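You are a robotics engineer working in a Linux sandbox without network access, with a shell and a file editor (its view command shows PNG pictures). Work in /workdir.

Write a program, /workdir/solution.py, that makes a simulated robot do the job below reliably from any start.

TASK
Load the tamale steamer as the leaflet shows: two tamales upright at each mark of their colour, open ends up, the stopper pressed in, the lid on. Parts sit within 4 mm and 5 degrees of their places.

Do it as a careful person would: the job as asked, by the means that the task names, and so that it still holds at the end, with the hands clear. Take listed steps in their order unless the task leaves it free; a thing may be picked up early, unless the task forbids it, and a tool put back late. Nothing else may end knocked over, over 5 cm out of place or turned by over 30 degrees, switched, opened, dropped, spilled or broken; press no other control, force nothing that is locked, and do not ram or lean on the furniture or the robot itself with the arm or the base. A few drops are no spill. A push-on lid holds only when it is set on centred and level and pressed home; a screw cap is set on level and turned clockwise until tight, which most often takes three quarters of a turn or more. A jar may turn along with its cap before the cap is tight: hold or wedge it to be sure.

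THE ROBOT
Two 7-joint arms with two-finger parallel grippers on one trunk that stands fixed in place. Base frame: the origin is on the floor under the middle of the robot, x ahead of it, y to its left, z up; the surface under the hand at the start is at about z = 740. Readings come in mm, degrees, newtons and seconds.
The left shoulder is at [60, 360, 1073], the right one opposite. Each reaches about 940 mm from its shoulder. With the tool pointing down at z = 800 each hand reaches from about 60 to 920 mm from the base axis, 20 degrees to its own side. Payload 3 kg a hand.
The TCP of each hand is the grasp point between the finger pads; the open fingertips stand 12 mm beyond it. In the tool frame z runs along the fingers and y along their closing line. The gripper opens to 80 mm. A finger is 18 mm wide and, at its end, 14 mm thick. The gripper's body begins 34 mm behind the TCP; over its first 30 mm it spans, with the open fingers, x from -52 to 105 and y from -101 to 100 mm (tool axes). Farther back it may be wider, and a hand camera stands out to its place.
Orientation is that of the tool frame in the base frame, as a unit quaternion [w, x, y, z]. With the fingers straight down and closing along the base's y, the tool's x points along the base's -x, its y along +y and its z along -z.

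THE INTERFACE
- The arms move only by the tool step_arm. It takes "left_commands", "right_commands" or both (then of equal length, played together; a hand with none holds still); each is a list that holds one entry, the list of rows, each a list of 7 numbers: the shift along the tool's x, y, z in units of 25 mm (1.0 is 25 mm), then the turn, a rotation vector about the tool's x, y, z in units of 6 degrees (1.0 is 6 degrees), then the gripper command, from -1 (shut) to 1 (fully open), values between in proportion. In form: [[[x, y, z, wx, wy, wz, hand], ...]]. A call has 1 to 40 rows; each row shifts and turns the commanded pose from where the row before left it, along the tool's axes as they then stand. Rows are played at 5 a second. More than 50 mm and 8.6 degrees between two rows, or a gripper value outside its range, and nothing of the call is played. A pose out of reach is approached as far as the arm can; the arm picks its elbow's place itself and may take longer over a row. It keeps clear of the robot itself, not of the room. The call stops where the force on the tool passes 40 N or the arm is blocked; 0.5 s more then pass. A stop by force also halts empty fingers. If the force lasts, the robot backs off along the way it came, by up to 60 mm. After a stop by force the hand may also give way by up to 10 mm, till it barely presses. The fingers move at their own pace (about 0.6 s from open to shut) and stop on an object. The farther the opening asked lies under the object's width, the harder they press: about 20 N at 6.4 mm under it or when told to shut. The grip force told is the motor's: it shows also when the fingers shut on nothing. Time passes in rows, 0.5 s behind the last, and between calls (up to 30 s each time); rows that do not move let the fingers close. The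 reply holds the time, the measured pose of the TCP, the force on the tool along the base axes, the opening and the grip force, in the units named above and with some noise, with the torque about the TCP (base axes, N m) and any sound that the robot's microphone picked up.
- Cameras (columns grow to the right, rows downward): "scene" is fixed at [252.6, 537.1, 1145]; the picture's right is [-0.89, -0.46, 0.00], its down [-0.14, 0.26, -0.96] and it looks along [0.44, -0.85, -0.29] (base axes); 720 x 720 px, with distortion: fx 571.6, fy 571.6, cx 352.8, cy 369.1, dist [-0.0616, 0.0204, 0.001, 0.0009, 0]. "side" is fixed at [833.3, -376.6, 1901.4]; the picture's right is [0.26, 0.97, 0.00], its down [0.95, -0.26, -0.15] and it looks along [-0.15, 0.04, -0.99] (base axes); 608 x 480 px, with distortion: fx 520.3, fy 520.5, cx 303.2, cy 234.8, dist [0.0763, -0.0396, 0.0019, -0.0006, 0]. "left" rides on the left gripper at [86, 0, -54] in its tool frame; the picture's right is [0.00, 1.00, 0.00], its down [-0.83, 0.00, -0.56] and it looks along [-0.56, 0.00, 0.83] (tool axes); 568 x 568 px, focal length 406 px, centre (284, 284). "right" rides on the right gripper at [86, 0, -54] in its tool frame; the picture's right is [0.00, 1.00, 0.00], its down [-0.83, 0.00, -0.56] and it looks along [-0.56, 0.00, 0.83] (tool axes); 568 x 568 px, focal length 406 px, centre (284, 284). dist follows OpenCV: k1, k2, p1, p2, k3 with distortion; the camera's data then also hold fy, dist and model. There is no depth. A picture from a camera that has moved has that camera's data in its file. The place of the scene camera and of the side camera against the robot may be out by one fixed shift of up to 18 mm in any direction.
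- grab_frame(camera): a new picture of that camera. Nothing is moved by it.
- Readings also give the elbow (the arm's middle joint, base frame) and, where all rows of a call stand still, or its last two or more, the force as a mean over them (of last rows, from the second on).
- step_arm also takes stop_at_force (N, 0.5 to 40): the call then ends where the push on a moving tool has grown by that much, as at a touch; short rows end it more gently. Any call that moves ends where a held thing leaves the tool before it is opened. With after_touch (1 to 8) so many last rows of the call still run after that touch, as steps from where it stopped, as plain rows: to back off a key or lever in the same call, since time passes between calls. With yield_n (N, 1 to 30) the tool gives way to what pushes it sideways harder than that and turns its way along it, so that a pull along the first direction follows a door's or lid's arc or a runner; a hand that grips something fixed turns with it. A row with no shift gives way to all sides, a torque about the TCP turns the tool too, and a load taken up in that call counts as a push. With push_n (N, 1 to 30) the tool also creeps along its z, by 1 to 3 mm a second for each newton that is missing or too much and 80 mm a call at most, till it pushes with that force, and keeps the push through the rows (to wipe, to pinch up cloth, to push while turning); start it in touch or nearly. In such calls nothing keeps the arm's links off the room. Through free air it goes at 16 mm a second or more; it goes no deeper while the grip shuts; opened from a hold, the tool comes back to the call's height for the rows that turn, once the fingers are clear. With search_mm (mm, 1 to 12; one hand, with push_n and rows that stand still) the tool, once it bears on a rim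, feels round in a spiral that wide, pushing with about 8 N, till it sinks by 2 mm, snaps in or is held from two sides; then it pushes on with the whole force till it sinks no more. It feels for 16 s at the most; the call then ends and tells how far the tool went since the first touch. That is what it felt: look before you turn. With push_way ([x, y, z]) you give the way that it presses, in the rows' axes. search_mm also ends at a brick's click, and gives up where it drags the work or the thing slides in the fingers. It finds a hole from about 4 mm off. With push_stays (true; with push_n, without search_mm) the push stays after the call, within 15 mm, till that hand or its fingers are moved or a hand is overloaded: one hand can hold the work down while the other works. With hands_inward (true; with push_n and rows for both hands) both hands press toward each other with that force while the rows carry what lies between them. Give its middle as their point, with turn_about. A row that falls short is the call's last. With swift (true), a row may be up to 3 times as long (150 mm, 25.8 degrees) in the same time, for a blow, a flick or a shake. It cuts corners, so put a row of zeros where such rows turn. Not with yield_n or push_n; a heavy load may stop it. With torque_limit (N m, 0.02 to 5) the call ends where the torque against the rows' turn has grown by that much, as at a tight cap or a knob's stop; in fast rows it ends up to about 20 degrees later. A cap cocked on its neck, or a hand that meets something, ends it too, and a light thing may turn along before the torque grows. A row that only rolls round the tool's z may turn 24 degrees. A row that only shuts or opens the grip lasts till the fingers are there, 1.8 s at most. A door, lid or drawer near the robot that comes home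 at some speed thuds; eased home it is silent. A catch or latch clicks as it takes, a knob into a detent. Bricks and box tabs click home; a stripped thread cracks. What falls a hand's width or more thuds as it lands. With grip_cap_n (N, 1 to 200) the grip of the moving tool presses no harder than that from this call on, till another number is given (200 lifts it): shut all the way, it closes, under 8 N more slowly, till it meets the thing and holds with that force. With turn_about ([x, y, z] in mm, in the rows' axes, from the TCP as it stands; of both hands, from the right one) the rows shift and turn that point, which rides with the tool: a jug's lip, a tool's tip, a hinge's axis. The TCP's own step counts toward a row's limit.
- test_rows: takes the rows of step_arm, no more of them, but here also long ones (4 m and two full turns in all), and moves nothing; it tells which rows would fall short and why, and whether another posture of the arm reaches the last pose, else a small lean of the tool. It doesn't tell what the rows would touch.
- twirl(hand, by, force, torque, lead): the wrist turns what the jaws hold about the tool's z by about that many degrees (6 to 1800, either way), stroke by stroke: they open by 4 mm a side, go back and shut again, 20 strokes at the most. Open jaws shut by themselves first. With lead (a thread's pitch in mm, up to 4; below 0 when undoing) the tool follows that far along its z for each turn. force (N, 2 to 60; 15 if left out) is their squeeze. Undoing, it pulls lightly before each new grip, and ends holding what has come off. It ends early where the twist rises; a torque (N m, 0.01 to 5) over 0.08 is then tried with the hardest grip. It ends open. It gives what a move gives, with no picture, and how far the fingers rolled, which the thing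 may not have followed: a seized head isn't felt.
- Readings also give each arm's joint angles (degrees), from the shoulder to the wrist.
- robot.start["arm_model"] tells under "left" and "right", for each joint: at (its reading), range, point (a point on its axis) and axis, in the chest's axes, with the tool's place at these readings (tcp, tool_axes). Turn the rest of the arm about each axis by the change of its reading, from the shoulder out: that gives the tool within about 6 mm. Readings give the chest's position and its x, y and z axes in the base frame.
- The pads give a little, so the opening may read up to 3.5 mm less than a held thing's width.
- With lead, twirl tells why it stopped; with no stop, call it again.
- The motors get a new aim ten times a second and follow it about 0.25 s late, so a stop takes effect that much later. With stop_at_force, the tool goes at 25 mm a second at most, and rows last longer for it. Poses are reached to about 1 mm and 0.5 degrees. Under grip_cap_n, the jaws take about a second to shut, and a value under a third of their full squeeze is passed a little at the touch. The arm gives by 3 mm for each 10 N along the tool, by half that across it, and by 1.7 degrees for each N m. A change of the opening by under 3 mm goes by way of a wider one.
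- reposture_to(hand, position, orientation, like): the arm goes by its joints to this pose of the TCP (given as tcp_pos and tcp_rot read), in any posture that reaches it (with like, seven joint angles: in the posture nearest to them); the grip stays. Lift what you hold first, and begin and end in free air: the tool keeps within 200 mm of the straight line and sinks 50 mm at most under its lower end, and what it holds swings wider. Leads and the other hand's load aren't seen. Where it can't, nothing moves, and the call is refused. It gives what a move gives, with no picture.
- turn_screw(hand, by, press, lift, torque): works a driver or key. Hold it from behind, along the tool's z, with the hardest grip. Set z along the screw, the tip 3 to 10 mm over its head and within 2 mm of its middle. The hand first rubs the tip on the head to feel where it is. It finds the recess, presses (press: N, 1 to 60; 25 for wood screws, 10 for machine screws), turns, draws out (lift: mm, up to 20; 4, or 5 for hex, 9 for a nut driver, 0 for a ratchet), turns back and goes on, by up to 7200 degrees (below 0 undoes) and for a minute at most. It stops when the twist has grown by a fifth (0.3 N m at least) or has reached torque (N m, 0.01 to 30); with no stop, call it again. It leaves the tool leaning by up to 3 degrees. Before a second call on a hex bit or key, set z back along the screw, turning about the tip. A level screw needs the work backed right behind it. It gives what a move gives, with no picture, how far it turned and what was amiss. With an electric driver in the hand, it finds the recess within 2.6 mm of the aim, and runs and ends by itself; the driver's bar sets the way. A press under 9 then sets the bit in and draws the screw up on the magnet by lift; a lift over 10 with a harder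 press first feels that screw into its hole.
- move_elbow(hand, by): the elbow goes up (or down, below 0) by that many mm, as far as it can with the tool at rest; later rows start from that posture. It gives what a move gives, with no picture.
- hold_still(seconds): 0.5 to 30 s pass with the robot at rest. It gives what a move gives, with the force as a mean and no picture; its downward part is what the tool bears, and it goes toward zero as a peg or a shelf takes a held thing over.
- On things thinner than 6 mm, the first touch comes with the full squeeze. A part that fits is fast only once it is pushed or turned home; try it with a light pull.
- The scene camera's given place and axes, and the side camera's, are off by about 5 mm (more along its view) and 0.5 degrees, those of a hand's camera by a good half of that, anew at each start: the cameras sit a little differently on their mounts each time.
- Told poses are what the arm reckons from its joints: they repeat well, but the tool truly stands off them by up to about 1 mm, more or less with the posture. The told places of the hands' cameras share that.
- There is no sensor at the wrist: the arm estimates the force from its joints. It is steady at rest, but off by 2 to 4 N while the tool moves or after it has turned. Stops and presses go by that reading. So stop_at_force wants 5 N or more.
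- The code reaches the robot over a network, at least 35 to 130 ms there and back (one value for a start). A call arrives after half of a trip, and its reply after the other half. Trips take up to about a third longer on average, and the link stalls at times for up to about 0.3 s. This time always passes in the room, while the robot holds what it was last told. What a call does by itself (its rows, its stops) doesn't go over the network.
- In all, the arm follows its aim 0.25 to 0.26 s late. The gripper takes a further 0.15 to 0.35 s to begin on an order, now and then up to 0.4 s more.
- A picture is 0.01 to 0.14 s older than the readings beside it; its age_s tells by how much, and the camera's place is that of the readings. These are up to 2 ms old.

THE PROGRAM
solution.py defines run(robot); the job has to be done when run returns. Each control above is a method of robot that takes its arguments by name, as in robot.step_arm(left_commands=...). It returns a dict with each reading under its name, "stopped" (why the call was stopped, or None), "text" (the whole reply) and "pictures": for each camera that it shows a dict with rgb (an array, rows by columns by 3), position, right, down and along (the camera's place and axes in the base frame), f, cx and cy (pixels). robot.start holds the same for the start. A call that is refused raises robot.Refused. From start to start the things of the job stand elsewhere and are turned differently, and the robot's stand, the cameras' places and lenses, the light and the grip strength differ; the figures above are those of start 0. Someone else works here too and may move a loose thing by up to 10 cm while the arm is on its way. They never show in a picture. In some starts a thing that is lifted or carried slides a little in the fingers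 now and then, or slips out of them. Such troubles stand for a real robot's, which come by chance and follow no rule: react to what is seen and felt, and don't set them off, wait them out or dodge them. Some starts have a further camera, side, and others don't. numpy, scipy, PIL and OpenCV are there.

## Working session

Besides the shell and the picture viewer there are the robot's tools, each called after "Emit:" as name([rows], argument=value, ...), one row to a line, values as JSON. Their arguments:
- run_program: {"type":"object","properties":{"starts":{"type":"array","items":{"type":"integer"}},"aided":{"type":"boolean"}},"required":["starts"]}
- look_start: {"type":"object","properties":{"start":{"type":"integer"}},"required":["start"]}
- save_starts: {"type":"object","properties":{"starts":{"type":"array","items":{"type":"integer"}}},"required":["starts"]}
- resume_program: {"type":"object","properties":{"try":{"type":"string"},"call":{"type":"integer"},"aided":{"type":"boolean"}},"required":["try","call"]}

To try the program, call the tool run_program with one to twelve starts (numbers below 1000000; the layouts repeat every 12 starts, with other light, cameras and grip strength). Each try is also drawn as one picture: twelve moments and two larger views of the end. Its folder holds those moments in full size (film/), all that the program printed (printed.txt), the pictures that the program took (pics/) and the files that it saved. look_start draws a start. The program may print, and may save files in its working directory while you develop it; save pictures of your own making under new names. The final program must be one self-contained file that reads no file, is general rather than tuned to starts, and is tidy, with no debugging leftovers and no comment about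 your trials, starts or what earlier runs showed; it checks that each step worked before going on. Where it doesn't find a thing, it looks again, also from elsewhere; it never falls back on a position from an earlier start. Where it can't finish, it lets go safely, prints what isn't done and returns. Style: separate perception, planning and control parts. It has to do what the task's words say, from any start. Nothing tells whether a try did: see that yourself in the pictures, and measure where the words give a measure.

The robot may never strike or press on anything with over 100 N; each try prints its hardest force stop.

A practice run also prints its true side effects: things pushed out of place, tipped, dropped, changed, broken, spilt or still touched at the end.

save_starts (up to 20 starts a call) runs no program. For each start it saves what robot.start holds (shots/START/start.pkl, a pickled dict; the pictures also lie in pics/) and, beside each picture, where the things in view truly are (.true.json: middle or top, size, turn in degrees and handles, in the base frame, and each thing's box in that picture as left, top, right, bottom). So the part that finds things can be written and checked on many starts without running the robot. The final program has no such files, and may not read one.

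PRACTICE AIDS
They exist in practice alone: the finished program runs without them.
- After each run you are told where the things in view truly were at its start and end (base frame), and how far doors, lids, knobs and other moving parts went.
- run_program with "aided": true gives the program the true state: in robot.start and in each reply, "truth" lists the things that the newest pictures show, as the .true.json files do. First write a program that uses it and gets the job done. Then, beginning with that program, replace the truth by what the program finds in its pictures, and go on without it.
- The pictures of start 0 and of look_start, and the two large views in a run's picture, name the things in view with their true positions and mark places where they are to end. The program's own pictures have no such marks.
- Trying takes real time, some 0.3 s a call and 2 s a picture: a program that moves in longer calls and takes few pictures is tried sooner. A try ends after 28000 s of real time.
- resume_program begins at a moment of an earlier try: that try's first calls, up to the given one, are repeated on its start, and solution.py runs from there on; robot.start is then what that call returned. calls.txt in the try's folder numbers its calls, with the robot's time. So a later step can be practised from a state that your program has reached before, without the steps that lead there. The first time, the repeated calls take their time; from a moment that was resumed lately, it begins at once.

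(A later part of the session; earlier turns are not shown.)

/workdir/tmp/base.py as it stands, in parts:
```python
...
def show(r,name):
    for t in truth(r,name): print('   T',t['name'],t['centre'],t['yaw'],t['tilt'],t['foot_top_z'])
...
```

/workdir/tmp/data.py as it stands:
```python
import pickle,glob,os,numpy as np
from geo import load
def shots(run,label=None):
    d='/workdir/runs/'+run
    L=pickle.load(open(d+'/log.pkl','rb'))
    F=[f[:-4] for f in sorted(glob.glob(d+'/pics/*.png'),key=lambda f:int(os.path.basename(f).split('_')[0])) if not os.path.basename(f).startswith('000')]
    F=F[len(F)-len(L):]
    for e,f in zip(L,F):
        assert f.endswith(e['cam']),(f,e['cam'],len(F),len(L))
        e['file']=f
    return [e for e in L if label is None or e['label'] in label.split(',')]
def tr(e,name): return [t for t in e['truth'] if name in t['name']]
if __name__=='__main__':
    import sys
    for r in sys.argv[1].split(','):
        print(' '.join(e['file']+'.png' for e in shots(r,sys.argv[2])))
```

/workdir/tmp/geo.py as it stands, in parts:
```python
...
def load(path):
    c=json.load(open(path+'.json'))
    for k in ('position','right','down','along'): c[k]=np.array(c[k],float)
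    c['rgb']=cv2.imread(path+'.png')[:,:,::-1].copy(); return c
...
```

View /workdir/tmp/m.png

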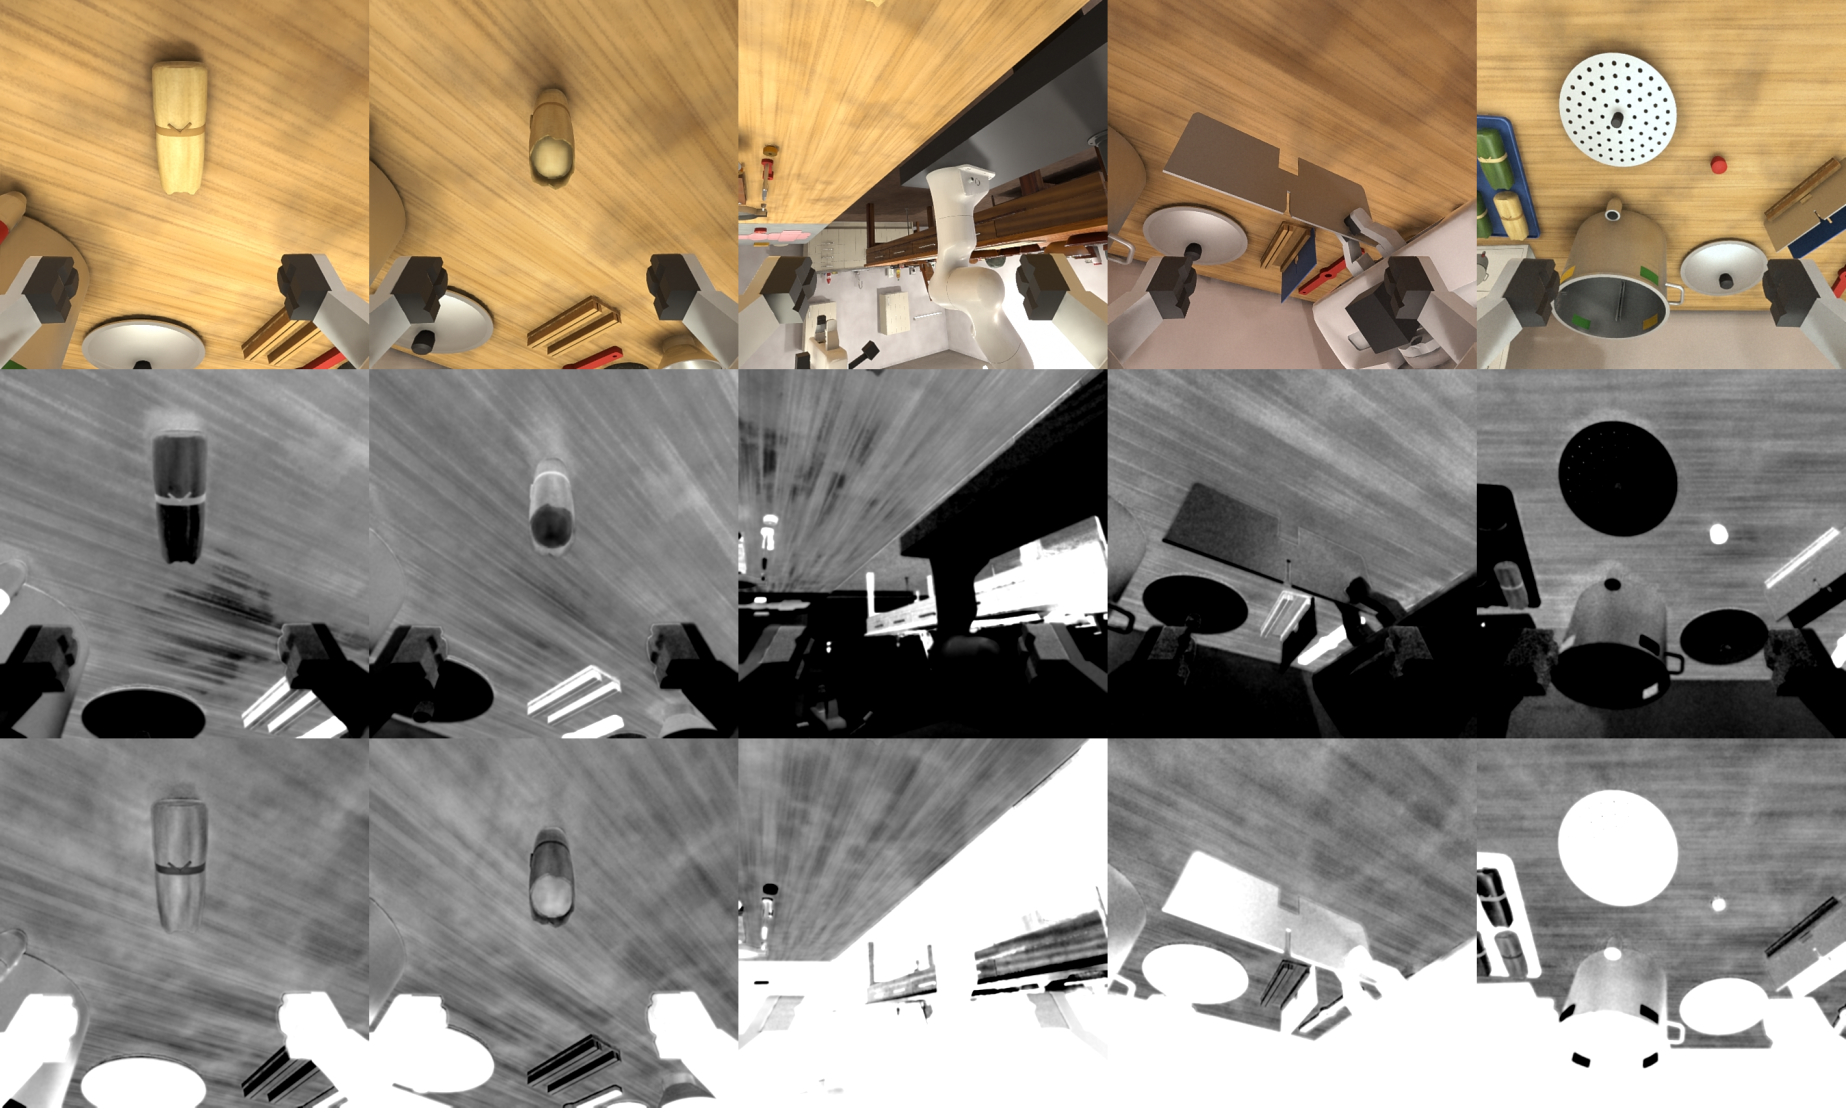

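Emit:
save_starts(starts=[24,25,26,27,28,29,30,31,32,33,34,35,36,37,38,39,40,41,42,43])

```text
shots/24: start.pkl, pics/000_scene.true.json, pics/000_right.true.json, pics/000_left.true.json, pics/000_side.true.json
shots/25: start.pkl, pics/000_scene.true.json, pics/000_right.true.json, pics/000_left.true.json, pics/000_side.true.json
shots/26: start.pkl, pics/000_scene.true.json, pics/000_right.true.json, pics/000_left.true.json, pics/000_side.true.json
shots/27: start.pkl, pics/000_scene.true.json, pics/000_right.true.json, pics/000_left.true.json, pics/000_side.true.json
shots/28: start.pkl, pics/000_scene.true.json, pics/000_right.true.json, pics/000_left.true.json, pics/000_side.true.json
shots/29: start.pkl, pics/000_scene.true.json, pics/000_right.true.json, pics/000_left.true.json, pics/000_side.true.json
shots/30: start.pkl, pics/000_scene.true.json, pics/000_right.true.json, pics/000_left.true.json, pics/000_side.true.json
shots/31: start.pkl, pics/000_scene.true.json, pics/000_right.true.json, pics/000_left.true.json, pics/000_side.true.json
shots/32: start.pkl, pics/000_scene.true.json, pics/000_right.true.json, pics/000_left.true.json, pics/000_side.true.json
shots/33: start.pkl, pics/000_scene.true.json, pics/000_right.true.json, pics/000_left.true.json, pics/000_side.true.json
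shots/34: start.pkl, pics/000_scene.true.json, pics/000_right.true.json, pics/000_left.true.json, pics/000_side.true.json
shots/35: start.pkl, pics/000_scene.true.json, pics/000_right.true.json, pics/000_left.true.json, pics/000_side.true.json
shots/36: start.pkl, pics/000_scene.true.json, pics/000_right.true.json, pics/000_left.true.json, pics/000_side.true.json
shots/37: start.pkl, pics/000_scene.true.json, pics/000_right.true.json, pics/000_left.true.json, pics/000_side.true.json
shots/38: start.pkl, pics/000_scene.true.json, pics/000_right.true.json, pics/000_left.true.json, pics/000_side.true.json
shots/39: start.pkl, pics/000_scene.true.json, pics/000_right.true.json, pics/000_left.true.json, pics/000_side.true.json
shots/40: start.pkl, pics/000_scene.true.json, pics/000_right.true.json, pics/000_left.true.json, pics/000_side.true.json
shots/41: start.pkl, pics/000_scene.true.json, pics/000_right.true.json, pics/000_left.true.json, pics/000_side.true.json
shots/42: start.pkl, pics/000_scene.true.json, pics/000_right.true.json, pics/000_left.true.json, pics/000_side.true.json
shots/43: start.pkl, pics/000_scene.true.json, pics/000_right.true.json, pics/000_left.true.json, pics/000_side.true.json
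```

```bash
cd /workdir/tmp && cat > a.py <<'EOF'
import pickle,numpy as np,cv2
ims=[]
for s in list(range(12))+list(range(24,44)):
    S=pickle.load(open(f'../shots/{s}/start.pkl','rb')); o=[]
    for cam in ('right','left'):
        im=S['pictures'][cam]['rgb']; f=im.astype(np.float32)
        L=np.log(cv2.GaussianBlur(f,(0,0),1.2)+6)
        a=L[...,0]-L[...,1]; b=L[...,2]-L[...,1]
        w=(a>.05)&(a<.5)&(b<-.25)
        noise=np.median(abs(cv2.filter2D(f[...,1],-1,np.outer([1,-2,1],[1,-2,1])/6.))[w])*1.48
        o.append('%.2f %.2f G%3d clip%.2f n%.1f f%d'%(np.median(a[w]),np.median(b[w]),np.median(f[...,1][w]),(f[...,0][w]>252).mean(),noise,S['pictures'][cam]['f']))
    print(s,' | '.join(o))
    if s>=24: ims.append(cv2.resize(S['pictures']['right']['rgb'][...,::-1],(240,240),interpolation=cv2.INTER_AREA))
cv2.imwrite('m.png',np.vstack([np.hstack(ims[i:i+5]) for i in range(0,20,5)]))
EOF
python3 a.py
```

```text
0 0.23 -0.46 G162 clip0.00 n0.7 f406 | 0.23 -0.48 G151 clip0.00 n0.7 f406
1 0.25 -0.42 G153 clip0.00 n1.0 f406 | 0.22 -0.42 G134 clip0.00 n0.7 f406
2 0.25 -0.42 G150 clip0.00 n0.5 f406 | 0.24 -0.43 G140 clip0.00 n0.5 f406
3 0.27 -0.49 G132 clip0.00 n0.7 f406 | 0.28 -0.49 G122 clip0.00 n0.7 f406
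4 0.31 -0.44 G141 clip0.00 n1.0 f406 | 0.30 -0.44 G134 clip0.00 n0.7 f406
5 0.28 -0.45 G125 clip0.00 n0.5 f406 | 0.26 -0.44 G136 clip0.00 n0.7 f406
6 0.17 -0.33 G141 clip0.00 n0.5 f406 | 0.24 -0.35 G135 clip0.00 n0.7 f406
7 0.23 -0.39 G141 clip0.00 n1.5 f406 | 0.21 -0.36 G157 clip0.00 n1.0 f406
8 0.29 -0.49 G167 clip0.05 n1.2 f406 | 0.29 -0.49 G153 clip0.00 n1.0 f406
9 0.24 -0.45 G172 clip0.07 n0.5 f406 | 0.25 -0.45 G154 clip0.00 n0.7 f406
10 0.24 -0.35 G136 clip0.00 n1.0 f406 | 0.23 -0.33 G155 clip0.00 n0.5 f406
11 0.28 -0.44 G172 clip0.12 n1.2 f406 | 0.28 -0.43 G180 clip0.36 n0.5 f406
24 0.29 -0.44 G135 clip0.00 n0.5 f406 | 0.35 -0.52 G127 clip0.00 n0.7 f406
25 0.28 -0.43 G155 clip0.00 n1.5 f406 | 0.29 -0.45 G138 clip0.00 n0.5 f406
26 0.19 -0.35 G137 clip0.00 n1.7 f406 | 0.22 -0.38 G137 clip0.00 n1.0 f406
27 0.33 -0.56 G123 clip0.00 n0.7 f406 | 0.26 -0.46 G155 clip0.00 n1.0 f406
28 0.26 -0.45 G138 clip0.00 n1.2 f406 | 0.24 -0.41 G150 clip0.00 n1.5 f406
29 0.26 -0.43 G144 clip0.00 n1.0 f406 | 0.27 -0.44 G137 clip0.00 n1.2 f406
30 0.30 -0.47 G130 clip0.00 n1.2 f406 | 0.30 -0.49 G131 clip0.00 n0.7 f406
31 0.29 -0.44 G162 clip0.03 n0.7 f406 | 0.24 -0.42 G181 clip0.17 n0.7 f406
32 0.32 -0.50 G128 clip0.00 n1.0 f406 | 0.29 -0.50 G121 clip0.00 n0.5 f406
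33 0.23 -0.38 G135 clip0.00 n0.7 f406 | 0.23 -0.35 G137 clip0.00 n1.5 f406
34 0.24 -0.41 G140 clip0.00 n1.5 f406 | 0.25 -0.44 G149 clip0.00 n1.2 f406
35 0.24 -0.42 G146 clip0.00 n1.0 f406 | 0.26 -0.42 G155 clip0.00 n0.5 f406
36 0.25 -0.43 G136 clip0.00 n0.7 f406 | 0.25 -0.44 G169 clip0.06 n0.7 f406
37 0.26 -0.42 G143 clip0.00 n1.2 f406 | 0.23 -0.41 G158 clip0.00 n0.7 f406
38 0.27 -0.42 G150 clip0.00 n0.7 f406 | 0.28 -0.46 G163 clip0.09 n0.5 f406
39 0.26 -0.44 G144 clip0.00 n0.7 f406 | 0.25 -0.43 G149 clip0.00 n0.5 f406
40 0.20 -0.38 G163 clip0.00 n1.0 f406 | 0.23 -0.41 G178 clip0.05 n1.0 f406
41 0.30 -0.46 G132 clip0.00 n0.7 f406 | 0.27 -0.45 G141 clip0.00 n0.7 f406
42 0.29 -0.44 G122 clip0.00 n1.0 f406 | 0.26 -0.45 G141 clip0.00 n0.7 f406
43 0.23 -0.42 G157 clip0.00 n0.7 f406 | 0.24 -0.44 G142 clip0.00 n1.0 f406
```

View /workdir/tmp/m.png

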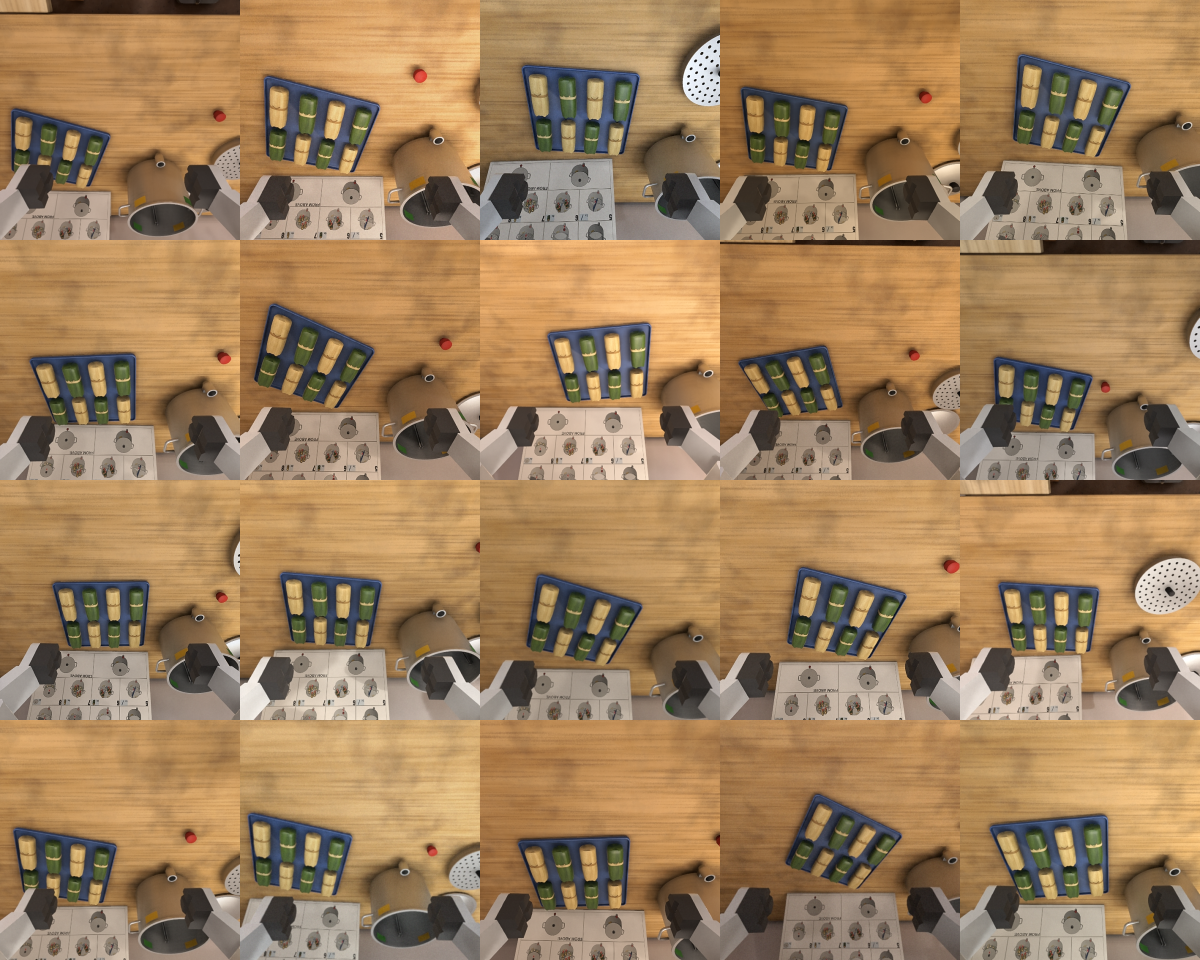

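```bash
mkdir -p /workdir/src && cd /workdir/src && cat > 10_geometry.py <<'EOF'
"""Loads a tamale steamer with a two-armed robot, guided by its hand cameras.

Parts of this file: geometry, the parts' dimensions, perception, planning, control, the job.
Lengths are in mm and angles in degrees; poses are in the robot's base frame.
"""
from collections import namedtuple
from itertools import product

import cv2
import numpy as np
from scipy import ndimage
from scipy.spatial.transform import Rotation

# ======================================================================================
# Geometry
# ======================================================================================

X, Y, Z = np.eye(3)
DOWN = np.diag([-1.0, 1.0, -1.0])


def vec(*values):
    return np.array(values, float)


def norm(v):
    return float(np.linalg.norm(v))


def unit(v):
    return v / max(norm(v), 1e-9)


def turn(rotation_vector):
    return Rotation.from_rotvec(np.radians(rotation_vector)).as_matrix()


def turn_vector(matrix):
    return np.degrees(Rotation.from_matrix(matrix).as_rotvec())


def wrap(angle, period=360.0):
    return (angle + period / 2) % period - period / 2


def bearing(v):
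    return float(np.degrees(np.arctan2(v[1], v[0])))


def heading(angle):
    return turn(Z * angle)[:, 0]


def at_height(point, z):
    return vec(point[0], point[1], z)


def apart(a, b):
    """Horizontal distance between two points."""
    return float(np.hypot(a[0] - b[0], a[1] - b[1]))


def tool_axes(yaw, pitch=0.0):
    """Fingers down with the camera facing along yaw; pitch tilts the fingers that way."""
    return turn(Z * yaw) @ turn(Y * -pitch) @ DOWN


class Pose:
    """A position p and an orientation R."""

    def __init__(self, p, R=np.eye(3)):
        self.p, self.R = np.array(p, float), np.array(R, float)

    def __mul__(self, other):
        return Pose(self.apply(other.p), self.R @ other.R)

    def __add__(self, shift):
        return Pose(self.p + shift, self.R)

    def inverse(self):
        return Pose(-self.R.T @ self.p, self.R.T)

    def apply(self, points):
        return np.asarray(points, float) @ self.R.T + self.p

    def at_height(self, z):
        return Pose(at_height(self.p, z), self.R)

    def turned(self, rotation_vector):
        """The pose turned about its own axes."""
        return Pose(self.p, self.R @ turn(rotation_vector))

    @property
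    def yaw(self):
        return bearing(self.R[:, 0])

    @property
    def tilt(self):
        return float(np.degrees(np.arccos(np.clip(self.R[2, 2], -1, 1))))


def upright(position, yaw=0.0):
    return Pose(position, turn(Z * yaw))


def ring(radius, z=0.0, count=72):
    angles = np.linspace(0, 2 * np.pi, count, endpoint=False)
    return np.stack([radius * np.cos(angles), radius * np.sin(angles), np.full(count, z)], 1)


def box(xs, ys, zs):
    return np.array(list(product(xs, ys, zs)), float)


EOF
cat > 30_view.py <<'EOF'
# ======================================================================================
# Perception: pictures and outline fitting
# ======================================================================================

# Changes of log R, G, B as changes of brightness, redness and blueness.
OPPONENT = np.array([[0.3, 0.5, 0.2], [2.5, -2.5, 0.0], [0.0, -1.8, 1.8]])
MOUNT_SPREAD = vec(3, 3, 3, 0.35, 0.35, 0.35)
ON_SURFACE = vec(30, 30, 0, 0, 0, 30)
ROUND_ON_SURFACE = vec(30, 30, 0, 0, 0, 0)

Fit = namedtuple("Fit", "pose support seen")


def log_colours(rgb):
    """Log brightness, redness and blueness of a picture."""
    logs = np.log(cv2.GaussianBlur(rgb.astype(np.float32), (0, 0), 1.0) + 6)
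    return logs[..., 1], logs[..., 0] - logs[..., 1], logs[..., 2] - logs[..., 1]


def table_tint(pictures):
    """Redness and blueness of the table top, which fills most of these pictures."""
    fields = np.hstack([np.reshape(log_colours(p["rgb"])[1:], (2, -1)) for p in pictures])
    return np.median(fields[:, fields[1] < np.percentile(fields[1], 10) + 0.2], axis=1)


class View:
    """A hand camera's picture, with its colours taken relative to the table's."""

    def __init__(self, picture, tint, mount, hand, gap):
        self.rgb = np.asarray(picture["rgb"], np.float32)
        self.focal, self.centre = picture["f"], vec(picture["cx"], picture["cy"]) - 0.5
        axes = np.stack([picture[k] for k in ("right", "down", "along")], 1)
        self.told = Pose(picture["position"], turn(turn_vector(axes)))
        self.hand = hand
        self.remount(mount)
        self.light, redness, blueness = log_colours(self.rgb)
        self.redness, self.blueness = redness - tint[0], blueness - tint[1]
        self.clear = np.zeros(self.light.shape, bool)
        self.clear[3:-3, 3:-3] = True
        for side, piece in product((-1, 1), FINGER_PIECES):
            self.hide(hand.apply((piece + Y * gap / 2) * vec(1, side, 1)))

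    def remount(self, mount):
        """Corrects the told camera pose by a shift and a turn in the camera's axes."""
        self.mount = mount
        self.eye = self.told * Pose(mount[:3], turn(mount[3:]))

    def depth(self, points):
        return np.maximum((points - self.eye.p) @ self.eye.R[:, 2], 10.0)

    def project(self, points):
        sideways = (points - self.eye.p) @ self.eye.R[:, :2]
        return self.centre + self.focal * sideways / self.depth(points)[..., None]

    def on_level(self, pixels, z):
        """The points at height z that these pixels show."""
        rays = (pixels - self.centre) / self.focal @ self.eye.R[:, :2].T + self.eye.R[:, 2]
        return self.eye.p + rays * ((z - self.eye.p[2]) / np.minimum(rays[..., 2:], -0.01))

    def cover(self, points):
        """Mask of the pixels behind the convex hull of these points."""
        mask = np.zeros(self.light.shape, np.uint8)
        corners = np.round(self.project(points) * 8).astype(np.int32)
        return cv2.fillConvexPoly(mask, cv2.convexHull(corners), 1, shift=3) > 0

    def hide(self, points):
        self.clear &= ~self.cover(points)

    def sample(self, field, points):
        return read(field, self.project(points))

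    def mask(self, colour):
        """The pixels of a named colour."""
        red, blue, light = self.redness, self.blueness, self.light
        return self.clear & {
            "red": (red > 0.5) & (blue > 0.15),
            "green": (red < -0.27) & (blue < 0.3) & (red + blue < -0.12),
            "blue": (blue > 0.68) & (red < -0.3),
            "steel": (blue > 0.22) & (blue < 0.65) & (abs(red + 0.2) < 0.2) & (light > 4.3),
            "black": (light < 4.3) & (blue > 0.15) & (blue < 0.65) & (abs(red + 0.15) < 0.22),
            "warm": (red > -0.25) & (red < 0.3) & (blue < 0.22),
        }[colour]


def read(field, pixels):
    """Values of a picture or mask at rows of pixel coordinates; zero outside it."""
    grid = np.asarray(pixels, np.float32)
    values = cv2.remap(np.asarray(field, np.float32), grid.reshape(-1, grid.shape[-2], 2), None,
                       cv2.INTER_LINEAR)
    return values.reshape(grid.shape[:-1] + field.shape[2:])


def outline(view, corners, spacing=3.0):
    """Points along the silhouette of a convex body, with outward normals in the picture."""
    pixels = view.project(corners)
    order = cv2.convexHull(pixels.astype(np.float32), returnPoints=False)[:, 0]
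    order = np.append(order, order[0])
    steps = np.diff(pixels[order], axis=0)
    lengths = np.hypot(*steps.T) + 1e-9
    run = np.concatenate([[0], np.cumsum(lengths)])
    stations = np.arange(0, run[-1], max(spacing, run[-1] / 400))
    side = np.searchsorted(run, stations, "right") - 1
    share = (stations - run[side]) / lengths[side]
    start, end = corners[order[side]], corners[order[side + 1]]
    share = share / (share + (1 - share) * view.depth(end) / view.depth(start))
    normals = steps[side][:, ::-1] * vec(1, -1) / lengths[side, None]
    return start + (end - start) * share[:, None], normals


def nearest_edges(view, pixels, normals, reach, contrast=None, smoothing=1.0):
    """Offset along each normal of the clearest edge within reach, and that edge's strength."""
    offsets = np.arange(-reach - 2, reach + 2.01, 0.5)
    profiles = read(view.rgb, pixels[:, None] + normals[:, None] * offsets[:, None])
    slopes = ndimage.gaussian_filter(profiles, (smoothing, 1.6, 0), order=(0, 1, 0), mode="nearest")
    slopes = 2 * slopes / (profiles.mean(1, keepdims=True) + 12) @ OPPONENT.T
    strength = np.linalg.norm(slopes, axis=2) if contrast is None else -slopes @ contrast
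    before, here, after = strength[:, 2:-4], strength[:, 3:-3], strength[:, 4:-2]
    offsets = offsets[3:-3]
    clear = read(view.clear, pixels[:, None] + normals[:, None] * offsets[:, None]) > 0.99
    peaks = np.maximum(here, 0) * ((here >= before) & (here > after) & clear)
    best = np.argmax(np.sqrt(peaks) * np.exp(-0.5 * (offsets / reach) ** 2), axis=1)
    pick = np.arange(len(best)), best
    bend = np.minimum(before[pick] + after[pick] - 2 * here[pick], -1e-9)
    return offsets[best] + np.clip((before[pick] - after[pick]) / bend, -1, 1) / 4, peaks[pick]


def match_outline(view, shape, pose, reach):
    """Visible outline points of a shape, their normals, and their edges' offsets and strengths."""
    matches, open_to_view, total = [], view.clear.copy(), 0
    for piece in shape:
        corners = pose.apply(piece.corners)
        points, normals = outline(view, corners)
        pixels = view.project(points)
        keep = read(open_to_view, pixels) > 0.99
        total += np.sum(keep | (read(view.clear, pixels) < 0.99))
        if keep.any():
            edges = nearest_edges(view, pixels[keep], normals[keep], reach, piece.contrast)
            matches.append((points[keep], normals[keep], *edges))
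        if piece.hides and piece is not shape[-1]:
            open_to_view &= ~view.cover(corners)
    if not matches:
        return np.zeros((0, 3)), np.zeros((0, 2)), np.zeros(0), np.zeros(0), total
    return (*map(np.concatenate, zip(*matches)), total)


def fit(views, shape, guess, spread, reach=12.0, frame=None, calibrate=False):
    """Moves a shape from a guessed pose until its outline lies on the pictures' edges.

    spread tells how far it may shift along and turn about the axes of frame (by default level
    axes through the shape). With calibrate, the camera's mount is adjusted as well.
    The Fit tells what share of the visible outline has an edge, and what share is visible.
    """
    frame = frame or Pose(guess.p)
    scale = np.concatenate([spread, MOUNT_SPREAD * calibrate])
    state = np.concatenate([np.zeros(6), views[0].mount / MOUNT_SPREAD * calibrate])
    pose = guess
    for width in np.maximum(reach * vec(1, 1, 0.7, 0.5, 0.3, 0.2, 0), 2.5):
        blocks, total = [], 0
        pivot = frame.apply(state[:3] * scale[:3])
        for view in views:
            points, normals, offsets, strengths, count = match_outline(view, shape, pose, width)
            total += count
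            outward = np.sum(normals * (view.project(points) - view.centre), 1, keepdims=True)
            gain = np.hstack([normals * view.focal, -outward]) @ view.eye.R.T
            gain /= view.depth(points)[:, None]
            slopes = np.hstack([gain @ frame.R, np.radians(np.cross(points - pivot, gain)) @ frame.R,
                                -gain @ view.eye.R,
                                -np.radians(np.cross(points - view.eye.p, gain)) @ view.eye.R])
            blocks.append((slopes * scale, offsets, strengths))
        slopes, offsets, strengths = map(np.concatenate, zip(*blocks))
        step = np.zeros(12)
        for tolerance in width * vec(0.8, 0.5, 0.3, 0.2, 0.2):
            misfit = (offsets - slopes @ step) / tolerance
            weighted = slopes.T * np.minimum(strengths / 0.05, 1) / (1 + misfit ** 2) ** 2 / width
            step = np.linalg.solve(weighted @ slopes + np.eye(12), weighted @ offsets - state)
        state += step
        change = state * scale
        pose = frame * Pose(change[:3], turn(change[3:6])) * frame.inverse() * guess
        if calibrate:
            for view in views:
                view.remount(change[6:])
    on_edge = (abs(offsets - slopes @ step) < 1.3) * np.clip(strengths / 0.02 - 0.5, 0, 1)
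    return Fit(pose, float(on_edge.sum() / max(len(on_edge), 20)), len(on_edge) / max(total, 1))


EOF
cat > 20_parts.py <<'EOF'
Piece = namedtuple("Piece", "corners contrast hides", defaults=(None, True))
FINGER_PIECES = [box((-11, 11), (-3.5, 15), (-9, 13.5)),
                 np.vstack([box((-12, 12), (0, 16), (-6,)), box((-14, 14), (8, 34), (-36,))])]
DARKER = vec(-1,0,0); BRIGHTER=-DARKER; GREYER=vec(0,0,1)
EOF
cd ../tmp && cat > lib.py <<'EOF'
import glob,json,pickle,os,sys
for _f in sorted(glob.glob('/workdir/src/[0-8]*.py')): exec(compile(open(_f).read(),_f,'exec'))
np.set_printoptions(precision=2,suppress=True,linewidth=170)
from data import shots,tr
from geo import load,grid
def q2R(q): return Rotation.from_quat([*q[1:],q[0]]).as_matrix()
MOUNT={}; TINT={}
if os.path.exists('/workdir/tmp/mounts.pkl'): MOUNT=pickle.load(open('/workdir/tmp/mounts.pkl','rb'))
def V(e):
    run=e['file'].split('/')[-3]; h=e['cam']; r=e['read']
    if (run,h) not in TINT: TINT[run,h]=table_tint([load(s['file']) for s in shots(run) if s['cam']==h][:2])
    v=View(load(e['file']),TINT[run,h],MOUNT.get((run,h),np.zeros(6)),Pose(r[h+'_tcp_pos'],q2R(r[h+'_tcp_rot'])),r[h+'_finger_gap']); v.e=e; return v
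def views(run,label): return [V(e) for e in shots(run,label)]
def draw(v,items=(),sc=1,crop=None,size=450):
    im=v.rgb[...,::-1].astype(np.uint8).copy(); o=np.zeros(2)
    edge=v.clear^ndimage.binary_erosion(v.clear); im[edge]=(255,255,0)
    if crop:
        px=np.vstack([v.project(p.apply(q.corners)) for s,p in items for q in s]).clip(0,567); c=(px.max(0)+px.min(0))/2; w=(px.max(0)-px.min(0)).max()+24; o=c-w/2; sc=size/w
    else: size=int(568*sc)
    im=cv2.warpAffine(im,np.array([[sc,0,-o[0]*sc],[0,sc,-o[1]*sc]]),(size,size),flags=cv2.INTER_CUBIC)
    for s,p in items:
        P,n,off,st,_=match_outline(v,s,p,2.5)
        for u,g in zip((v.project(P)-o)*sc,(abs(off)<1.3)&(st>.02)): cv2.circle(im,(int(u[0]*8),int(u[1]*8)),6,(0,255,0) if g else (255,0,255),-1,cv2.LINE_AA,3)
    return im
def ortho(v,pose,x0,y0,w,h,s,step=10):
    A,B=np.meshgrid(x0+np.arange(int(w*s))/s,y0+np.arange(int(h*s))/s)
    uv=v.project(pose.apply(np.stack([A,B,0*A],-1))).astype(np.float32)
    return grid(cv2.remap(v.rgb,uv,None,cv2.INTER_CUBIC).clip(0,255).astype(np.uint8)[...,::-1].copy(),s,x0,y0,step)
def mont(ims,cols,out='m.png'):
    H=max(i.shape[0] for i in ims); W=max(i.shape[1] for i in ims)
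    ims=[cv2.copyMakeBorder(i,0,H-i.shape[0],0,W-i.shape[1],0) for i in ims]
    while len(ims)%cols: ims.append(ims[0]*0)
    cv2.imwrite('/workdir/tmp/'+out,np.vstack([np.hstack(ims[i:i+cols]) for i in range(0,len(ims),cols)]))
RUNS=['007_start0','008_start14','008_start21']
EOF
cat > a.py <<'EOF'
from lib import *
import time
ims=[]
for run in RUNS:
    W=views(run,'potrough,cal'); c=tr(W[0].e,'pot')[0]['centre']
    for ri,zr in ((96.5,900),(97,900),(97.5,900)):
        for v in W: v.remount(np.zeros(6))
        S=[Piece(ring(ri,zr),DARKER,False),Piece(ring(ri,744),BRIGHTER,False)]
        t=time.time(); f=fit(W,S,upright(vec(c[0]+15,c[1]+4,0)),ROUND_ON_SURFACE,24,calibrate=True)
        res=[[np.median(match_outline(v,[s],f.pose,2.5)[2]).round(2) for s in S] for v in W]
        print(run,ri,c,f.pose.p,round(f.support,2),round(f.seen,2),W[0].mount,np.mean(res,0),round(time.time()-t,1))
        if ri==97: MOUNT[run,'right']=W[0].mount; ims.append(draw(W[1],[(S,f.pose)]))
pickle.dump(MOUNT,open('mounts.pkl','wb')); mont(ims,3)
EOF
python3 a.py
```

```text
007_start0 96.5 [747.0, -290.0, 820.0] [ 765.7 -289.     0. ] 0.8 1.0 [3.05 3.46 1.15 0.19 0.09 0.57] [-0.04  0.45] 0.3
007_start0 97 [747.0, -290.0, 820.0] [ 765.71 -289.      0.  ] 0.8 1.0 [2.84 3.33 0.11 0.15 0.14 0.62] [-0.04  0.19] 0.3
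007_start0 97.5 [747.0, -290.0, 820.0] [ 765.72 -289.01    0.  ] 0.8 1.0 [ 2.82  3.24 -0.94  0.11  0.15  0.6 ] [-0.02 -0.07] 0.2
008_start14 96.5 [747.0, -240.0, 820.0] [ 765.23 -239.91    0.  ] 0.81 1.0 [ 0.46  2.83  1.59 -0.19 -0.08 -0.06] [-0.    0.28] 0.2
008_start14 97 [747.0, -240.0, 820.0] [ 765.22 -239.91    0.  ] 0.81 1.0 [ 0.31  2.74  0.55 -0.23 -0.04 -0.03] [-0.01  0.15] 0.2
008_start14 97.5 [747.0, -240.0, 820.0] [ 765.22 -239.91    0.  ] 0.81 1.0 [ 0.19  2.56 -0.5  -0.28 -0.02 -0.  ] [ 0.   -0.11] 0.2
008_start21 96.5 [747.0, -240.0, 820.0] [ 764.17 -240.32    0.  ] 0.82 1.0 [ 1.55  1.59 -6.25  0.07 -0.26  0.22] [-0.08  0.3 ] 0.2
008_start21 97 [747.0, -240.0, 820.0] [ 764.16 -240.33    0.  ] 0.82 1.0 [ 1.57  1.46 -7.35  0.03 -0.27  0.29] [-0.05  0.07] 0.2
008_start21 97.5 [747.0, -240.0, 820.0] [ 764.15 -240.32    0.  ] 0.82 1.0 [ 1.58  1.24 -8.45 -0.04 -0.27  0.34] [-0.01 -0.15] 0.2
```

View /workdir/tmp/m.png

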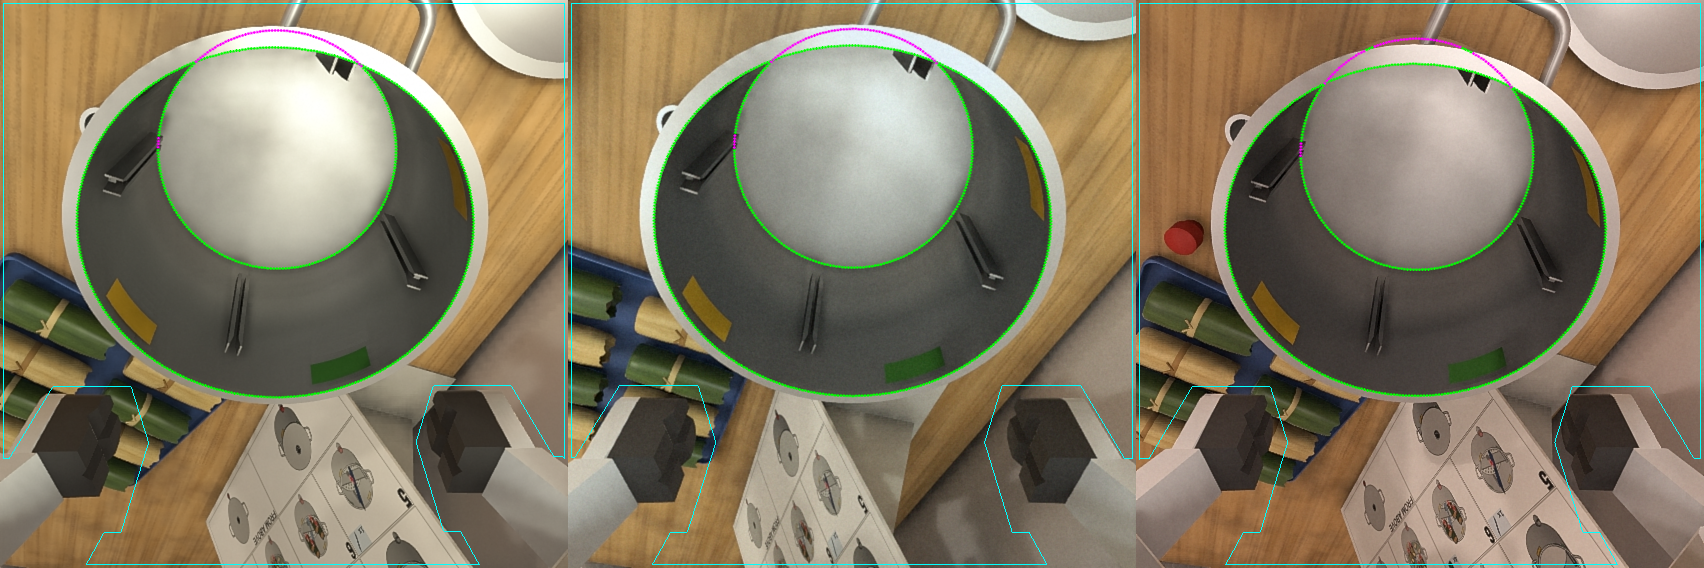

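```bash
cd /workdir/tmp && cat > a.py <<'EOF'
from lib import *
ims=[]
for run in RUNS:
    W=views(run,'potrough,cal'); c=tr(W[0].e,'pot')[0]['centre']
    S=[Piece(ring(97.2,900),DARKER,False),Piece(ring(97.2,744),BRIGHTER,False)]
    f=fit(W,S,upright(vec(c[0]+15,c[1]+4,0)),ROUND_ON_SURFACE,24,calibrate=True); MOUNT[run,'right']=W[0].mount
    v=W[0]; a=v.hand.inverse()*v.told; b=v.hand.inverse()*v.eye; print(a.p,a.R[:,2],b.p,b.R[:,2],v.focal,v.centre)
pickle.dump(MOUNT,open('mounts.pkl','wb'))
for run,l in (('008_start21','rack_hover'),('008_start21','stopper_done'),('007_start0','rack_hover')):
    v=views(run,l)[0]; g=v.e['read']['right_finger_gap']; print(g)
    u0=int(v.project(v.hand.apply([[0,g/2,0]]))[0,0])-40
    ims.append(grid(cv2.resize(v.rgb[380:520,u0:u0+120,::-1].astype(np.uint8),None,fx=5,fy=5,interpolation=cv2.INTER_CUBIC),5,u0,380))
mont(ims,3)
EOF
python3 a.py
```

```text
[ 86.    0.7 -53.2] [-0.56  0.    0.83] [ 83.46   3.52 -55.31] [-0.56  0.    0.83] 406.1 [283.5 283.5]
[ 85.9   -0.12 -53.2 ] [-0.56  0.    0.83] [ 83.61   0.13 -54.6 ] [-0.57 -0.    0.82] 406.1 [283.5 283.5]
[ 87.09   0.09 -53.05] [-0.56  0.    0.83] [ 90.33   1.68 -60.27] [-0.56 -0.    0.83] 406.1 [283.5 283.5]
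79.9
39.8
80.1
```

View /workdir/tmp/m.png

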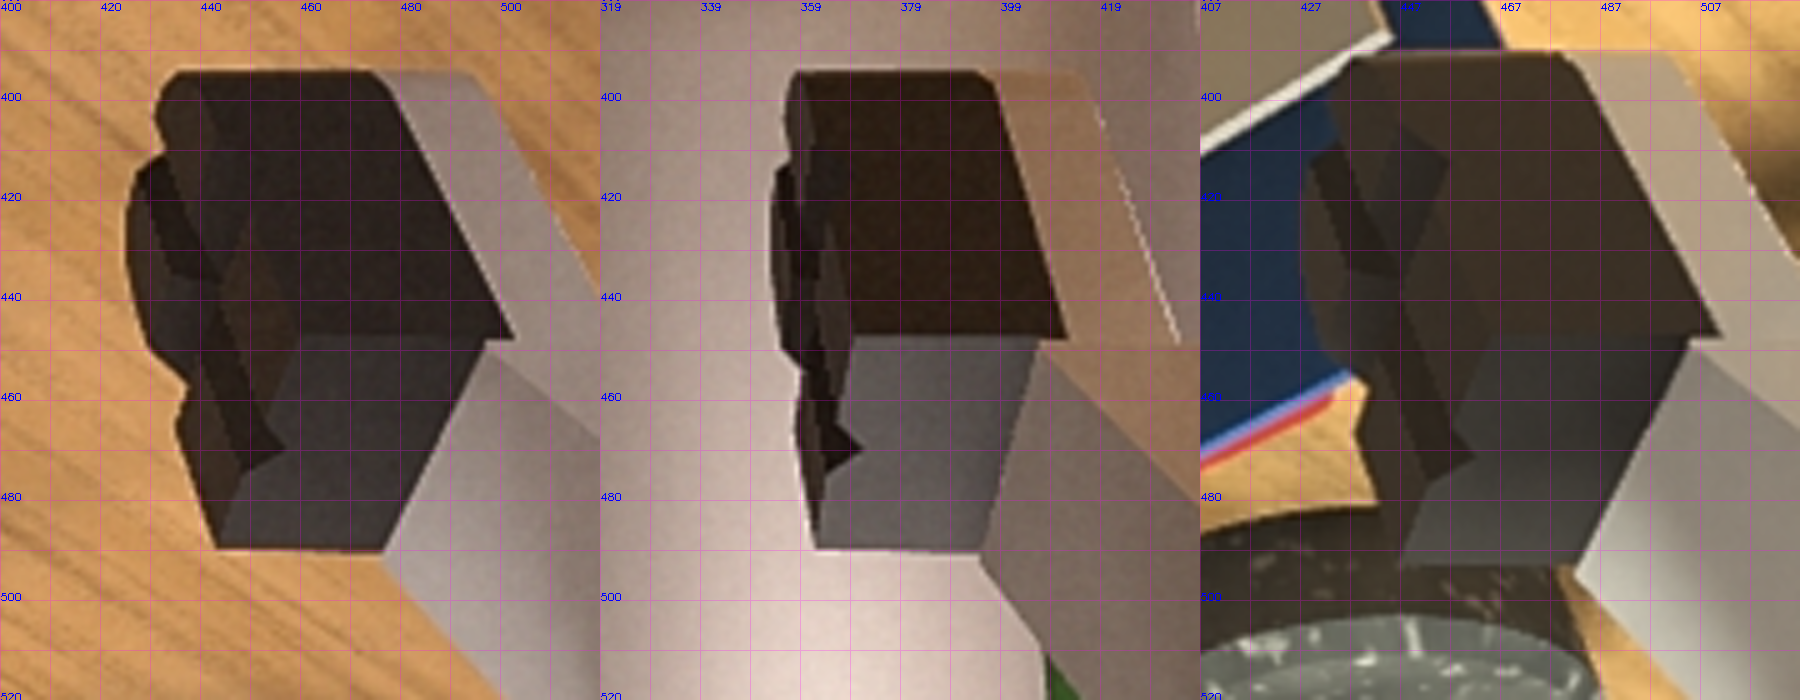

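```bash
cd /workdir/tmp && cat >> lib.py <<'EOF'
from scipy.optimize import least_squares
CONST=None
_V=V
def V(e):
    global CONST
    if CONST is None:
        S=pickle.load(open('/workdir/shots/0/start.pkl','rb')); p=S['pictures']['right']
        CONST=Pose(S['right_tcp_pos'],q2R(S['right_tcp_rot'])).inverse()*Pose(p['position'],turn(turn_vector(np.stack([p[k] for k in ('right','down','along')],1))))
    v=_V(e); run=e['file'].split('/')[-3]; h=e['cam']
    v=View(load(e['file']),TINT[run,h],v.mount,v.told*CONST.inverse(),e['read'][h+'_finger_gap']); v.e=e; return v
def sdist(v,corners,px):
    H=cv2.convexHull(v.project(corners).astype(np.float32),returnPoints=False)[:,0]; H=v.project(corners)[H]
    d=np.roll(H,-1,0)-H; L=np.hypot(*d.T); k=L>1e-3; n=d[k][:,::-1]*[1,-1]/L[k,None]
    return ((px[:,None]-H[k][None])*n).sum(2).max(1)
def tune(make,x,sig,samples,rounds=(6,4,3,2.5)):
    # samples: list of [views,pose,spread]; make(x,view)->shape
    x=np.array(x,float); x0=x.copy(); sig=np.broadcast_to(np.array(sig,float),x.shape)
    for w in rounds:
        obs=[]
        for s in samples:
            o=[]
            for v in s[0]:
                sh=make(x,v); keep=v.clear.copy()
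                for i,pc in enumerate(sh):
                    P,n,off,st,_=match_outline(v,[pc],s[1],w); k=st>.02
                    if k.any(): o.append((v,i,(v.project(P)+n*off[:,None])[k]))
                    if pc.hides: v.hide(s[1].apply(pc.corners))
                v.clear=keep
            obs.append(o)
        def res(x,s,o,d):
            pose=Pose(s[1].p+d[:3],turn(d[3:])@s[1].R); sh={id(v):make(x,v) for v in s[0]}
            return np.concatenate([sdist(v,pose.apply(sh[id(v)][i].corners),px) for v,i,px in o])
        n=len(x); N=n+6*len(samples); Js=[];rs=[]
        for k,(s,o) in enumerate(zip(samples,obs)):
            r=res(x,s,o,np.zeros(6)); J=np.zeros((len(r),N))
            for i in range(n): J[:,i]=(res(x+np.eye(n)[i]*.02,s,o,np.zeros(6))-r)/.02*sig[i]
            for i in range(6):
                if s[2][i]: J[:,n+6*k+i]=(res(x,s,o,np.eye(6)[i]*.02)-r)/.02*s[2][i]
            Js.append(J); rs.append(r)
        J=np.vstack(Js); r=np.concatenate(rs); d=np.zeros(N); pr=np.concatenate([(x-x0)/sig,np.zeros(N-n)])
        for t in (1,.5,.3,.25,.25):
            Wt=J.T/(1+((r+J@d)/(w*t))**2)**2*.1; d=-np.linalg.solve(Wt@J+np.eye(N),Wt@r+pr)
        x=x+d[:n]*sig
        for k,s in enumerate(samples):
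            e=d[n+6*k:n+6*k+6]*s[2]; s[1]=Pose(s[1].p+e[:3],turn(e[3:])@s[1].R)
    print('tuned',x.round(2).tolist(),'med',np.median(abs(r+J@d)).round(2)); return x
EOF
cat > a.py <<'EOF'
from lib import *
import lib
def pads(x,v):
    c=x.reshape(-1,3)+Y*v.e['read'][v.e['cam']+'_finger_gap']/2
    return [Piece(c,DARKER,False),Piece(c*[1,-1,1],DARKER,False)]
W=[v for run in RUNS for v in views(run,'rack_hover,stopper_done,stopper_pre,stopper_hover')]
print(lib.CONST.p,lib.CONST.R.round(4).tolist())
x=tune(pads,vec(9,0,12, 9,9.5,12, 9,9,-6, -9,8.5,-6, -9,0,-6, -8,0,11),1,[[[v],v.hand,np.zeros(6)] for v in W])
ims=[draw(v,[(pads(x,v)[:1],v.hand)],crop=1,size=300) for v in W[::3]]
for run in RUNS:
    print(run,MOUNT[run,'right'])
    for v in views(run,'survey,wide_rack'):
        v.remount(np.zeros(6)); v.clear[3:-3,3:-3]=True
        f=fit([v],pads(x,v),v.hand,np.zeros(6),30,calibrate=True); print('  ',v.e['cam'],v.mount,round(f.support,2))
        if v.e['cam']=='left': MOUNT[run,'left']=v.mount
pickle.dump(MOUNT,open('mounts.pkl','wb'))
mont(ims,5)
EOF
python3 a.py
```

```text
[ 85.9   0.5 -53.1] [[0.0005, -0.8259, -0.5638], [1.0, 0.0002, 0.0006], [-0.0004, -0.5638, 0.8259]]Traceback (most recent call last):
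  File "/workdir/tmp/a.py", line 8, in <module>
    x=tune(pads,vec(9,0,12, 9,9.5,12, 9,9,-6, -9,8.5,-6, -9,0,-6, -8,0,11),1,[[[v],v.hand,np.zeros(6)] for v in W])
  File "/workdir/tmp/lib.py", line 69, in tune
    r=res(x,s,o,np.zeros(6)); J=np.zeros((len(r),N))
  File "/workdir/tmp/lib.py", line 66, in res
    return np.concatenate([sdist(v,pose.apply(sh[id(v)][i].corners),px) for v,i,px in o])
           ~~~~~~~~~~~~~~^^^^^^^^^^^^^^^^^^^^^^^^^^^^^^^^^^^^^^^^^^^^^^^^^^^^^^^^^^^^^^^^
ValueError: need at least one array to concatenate
```

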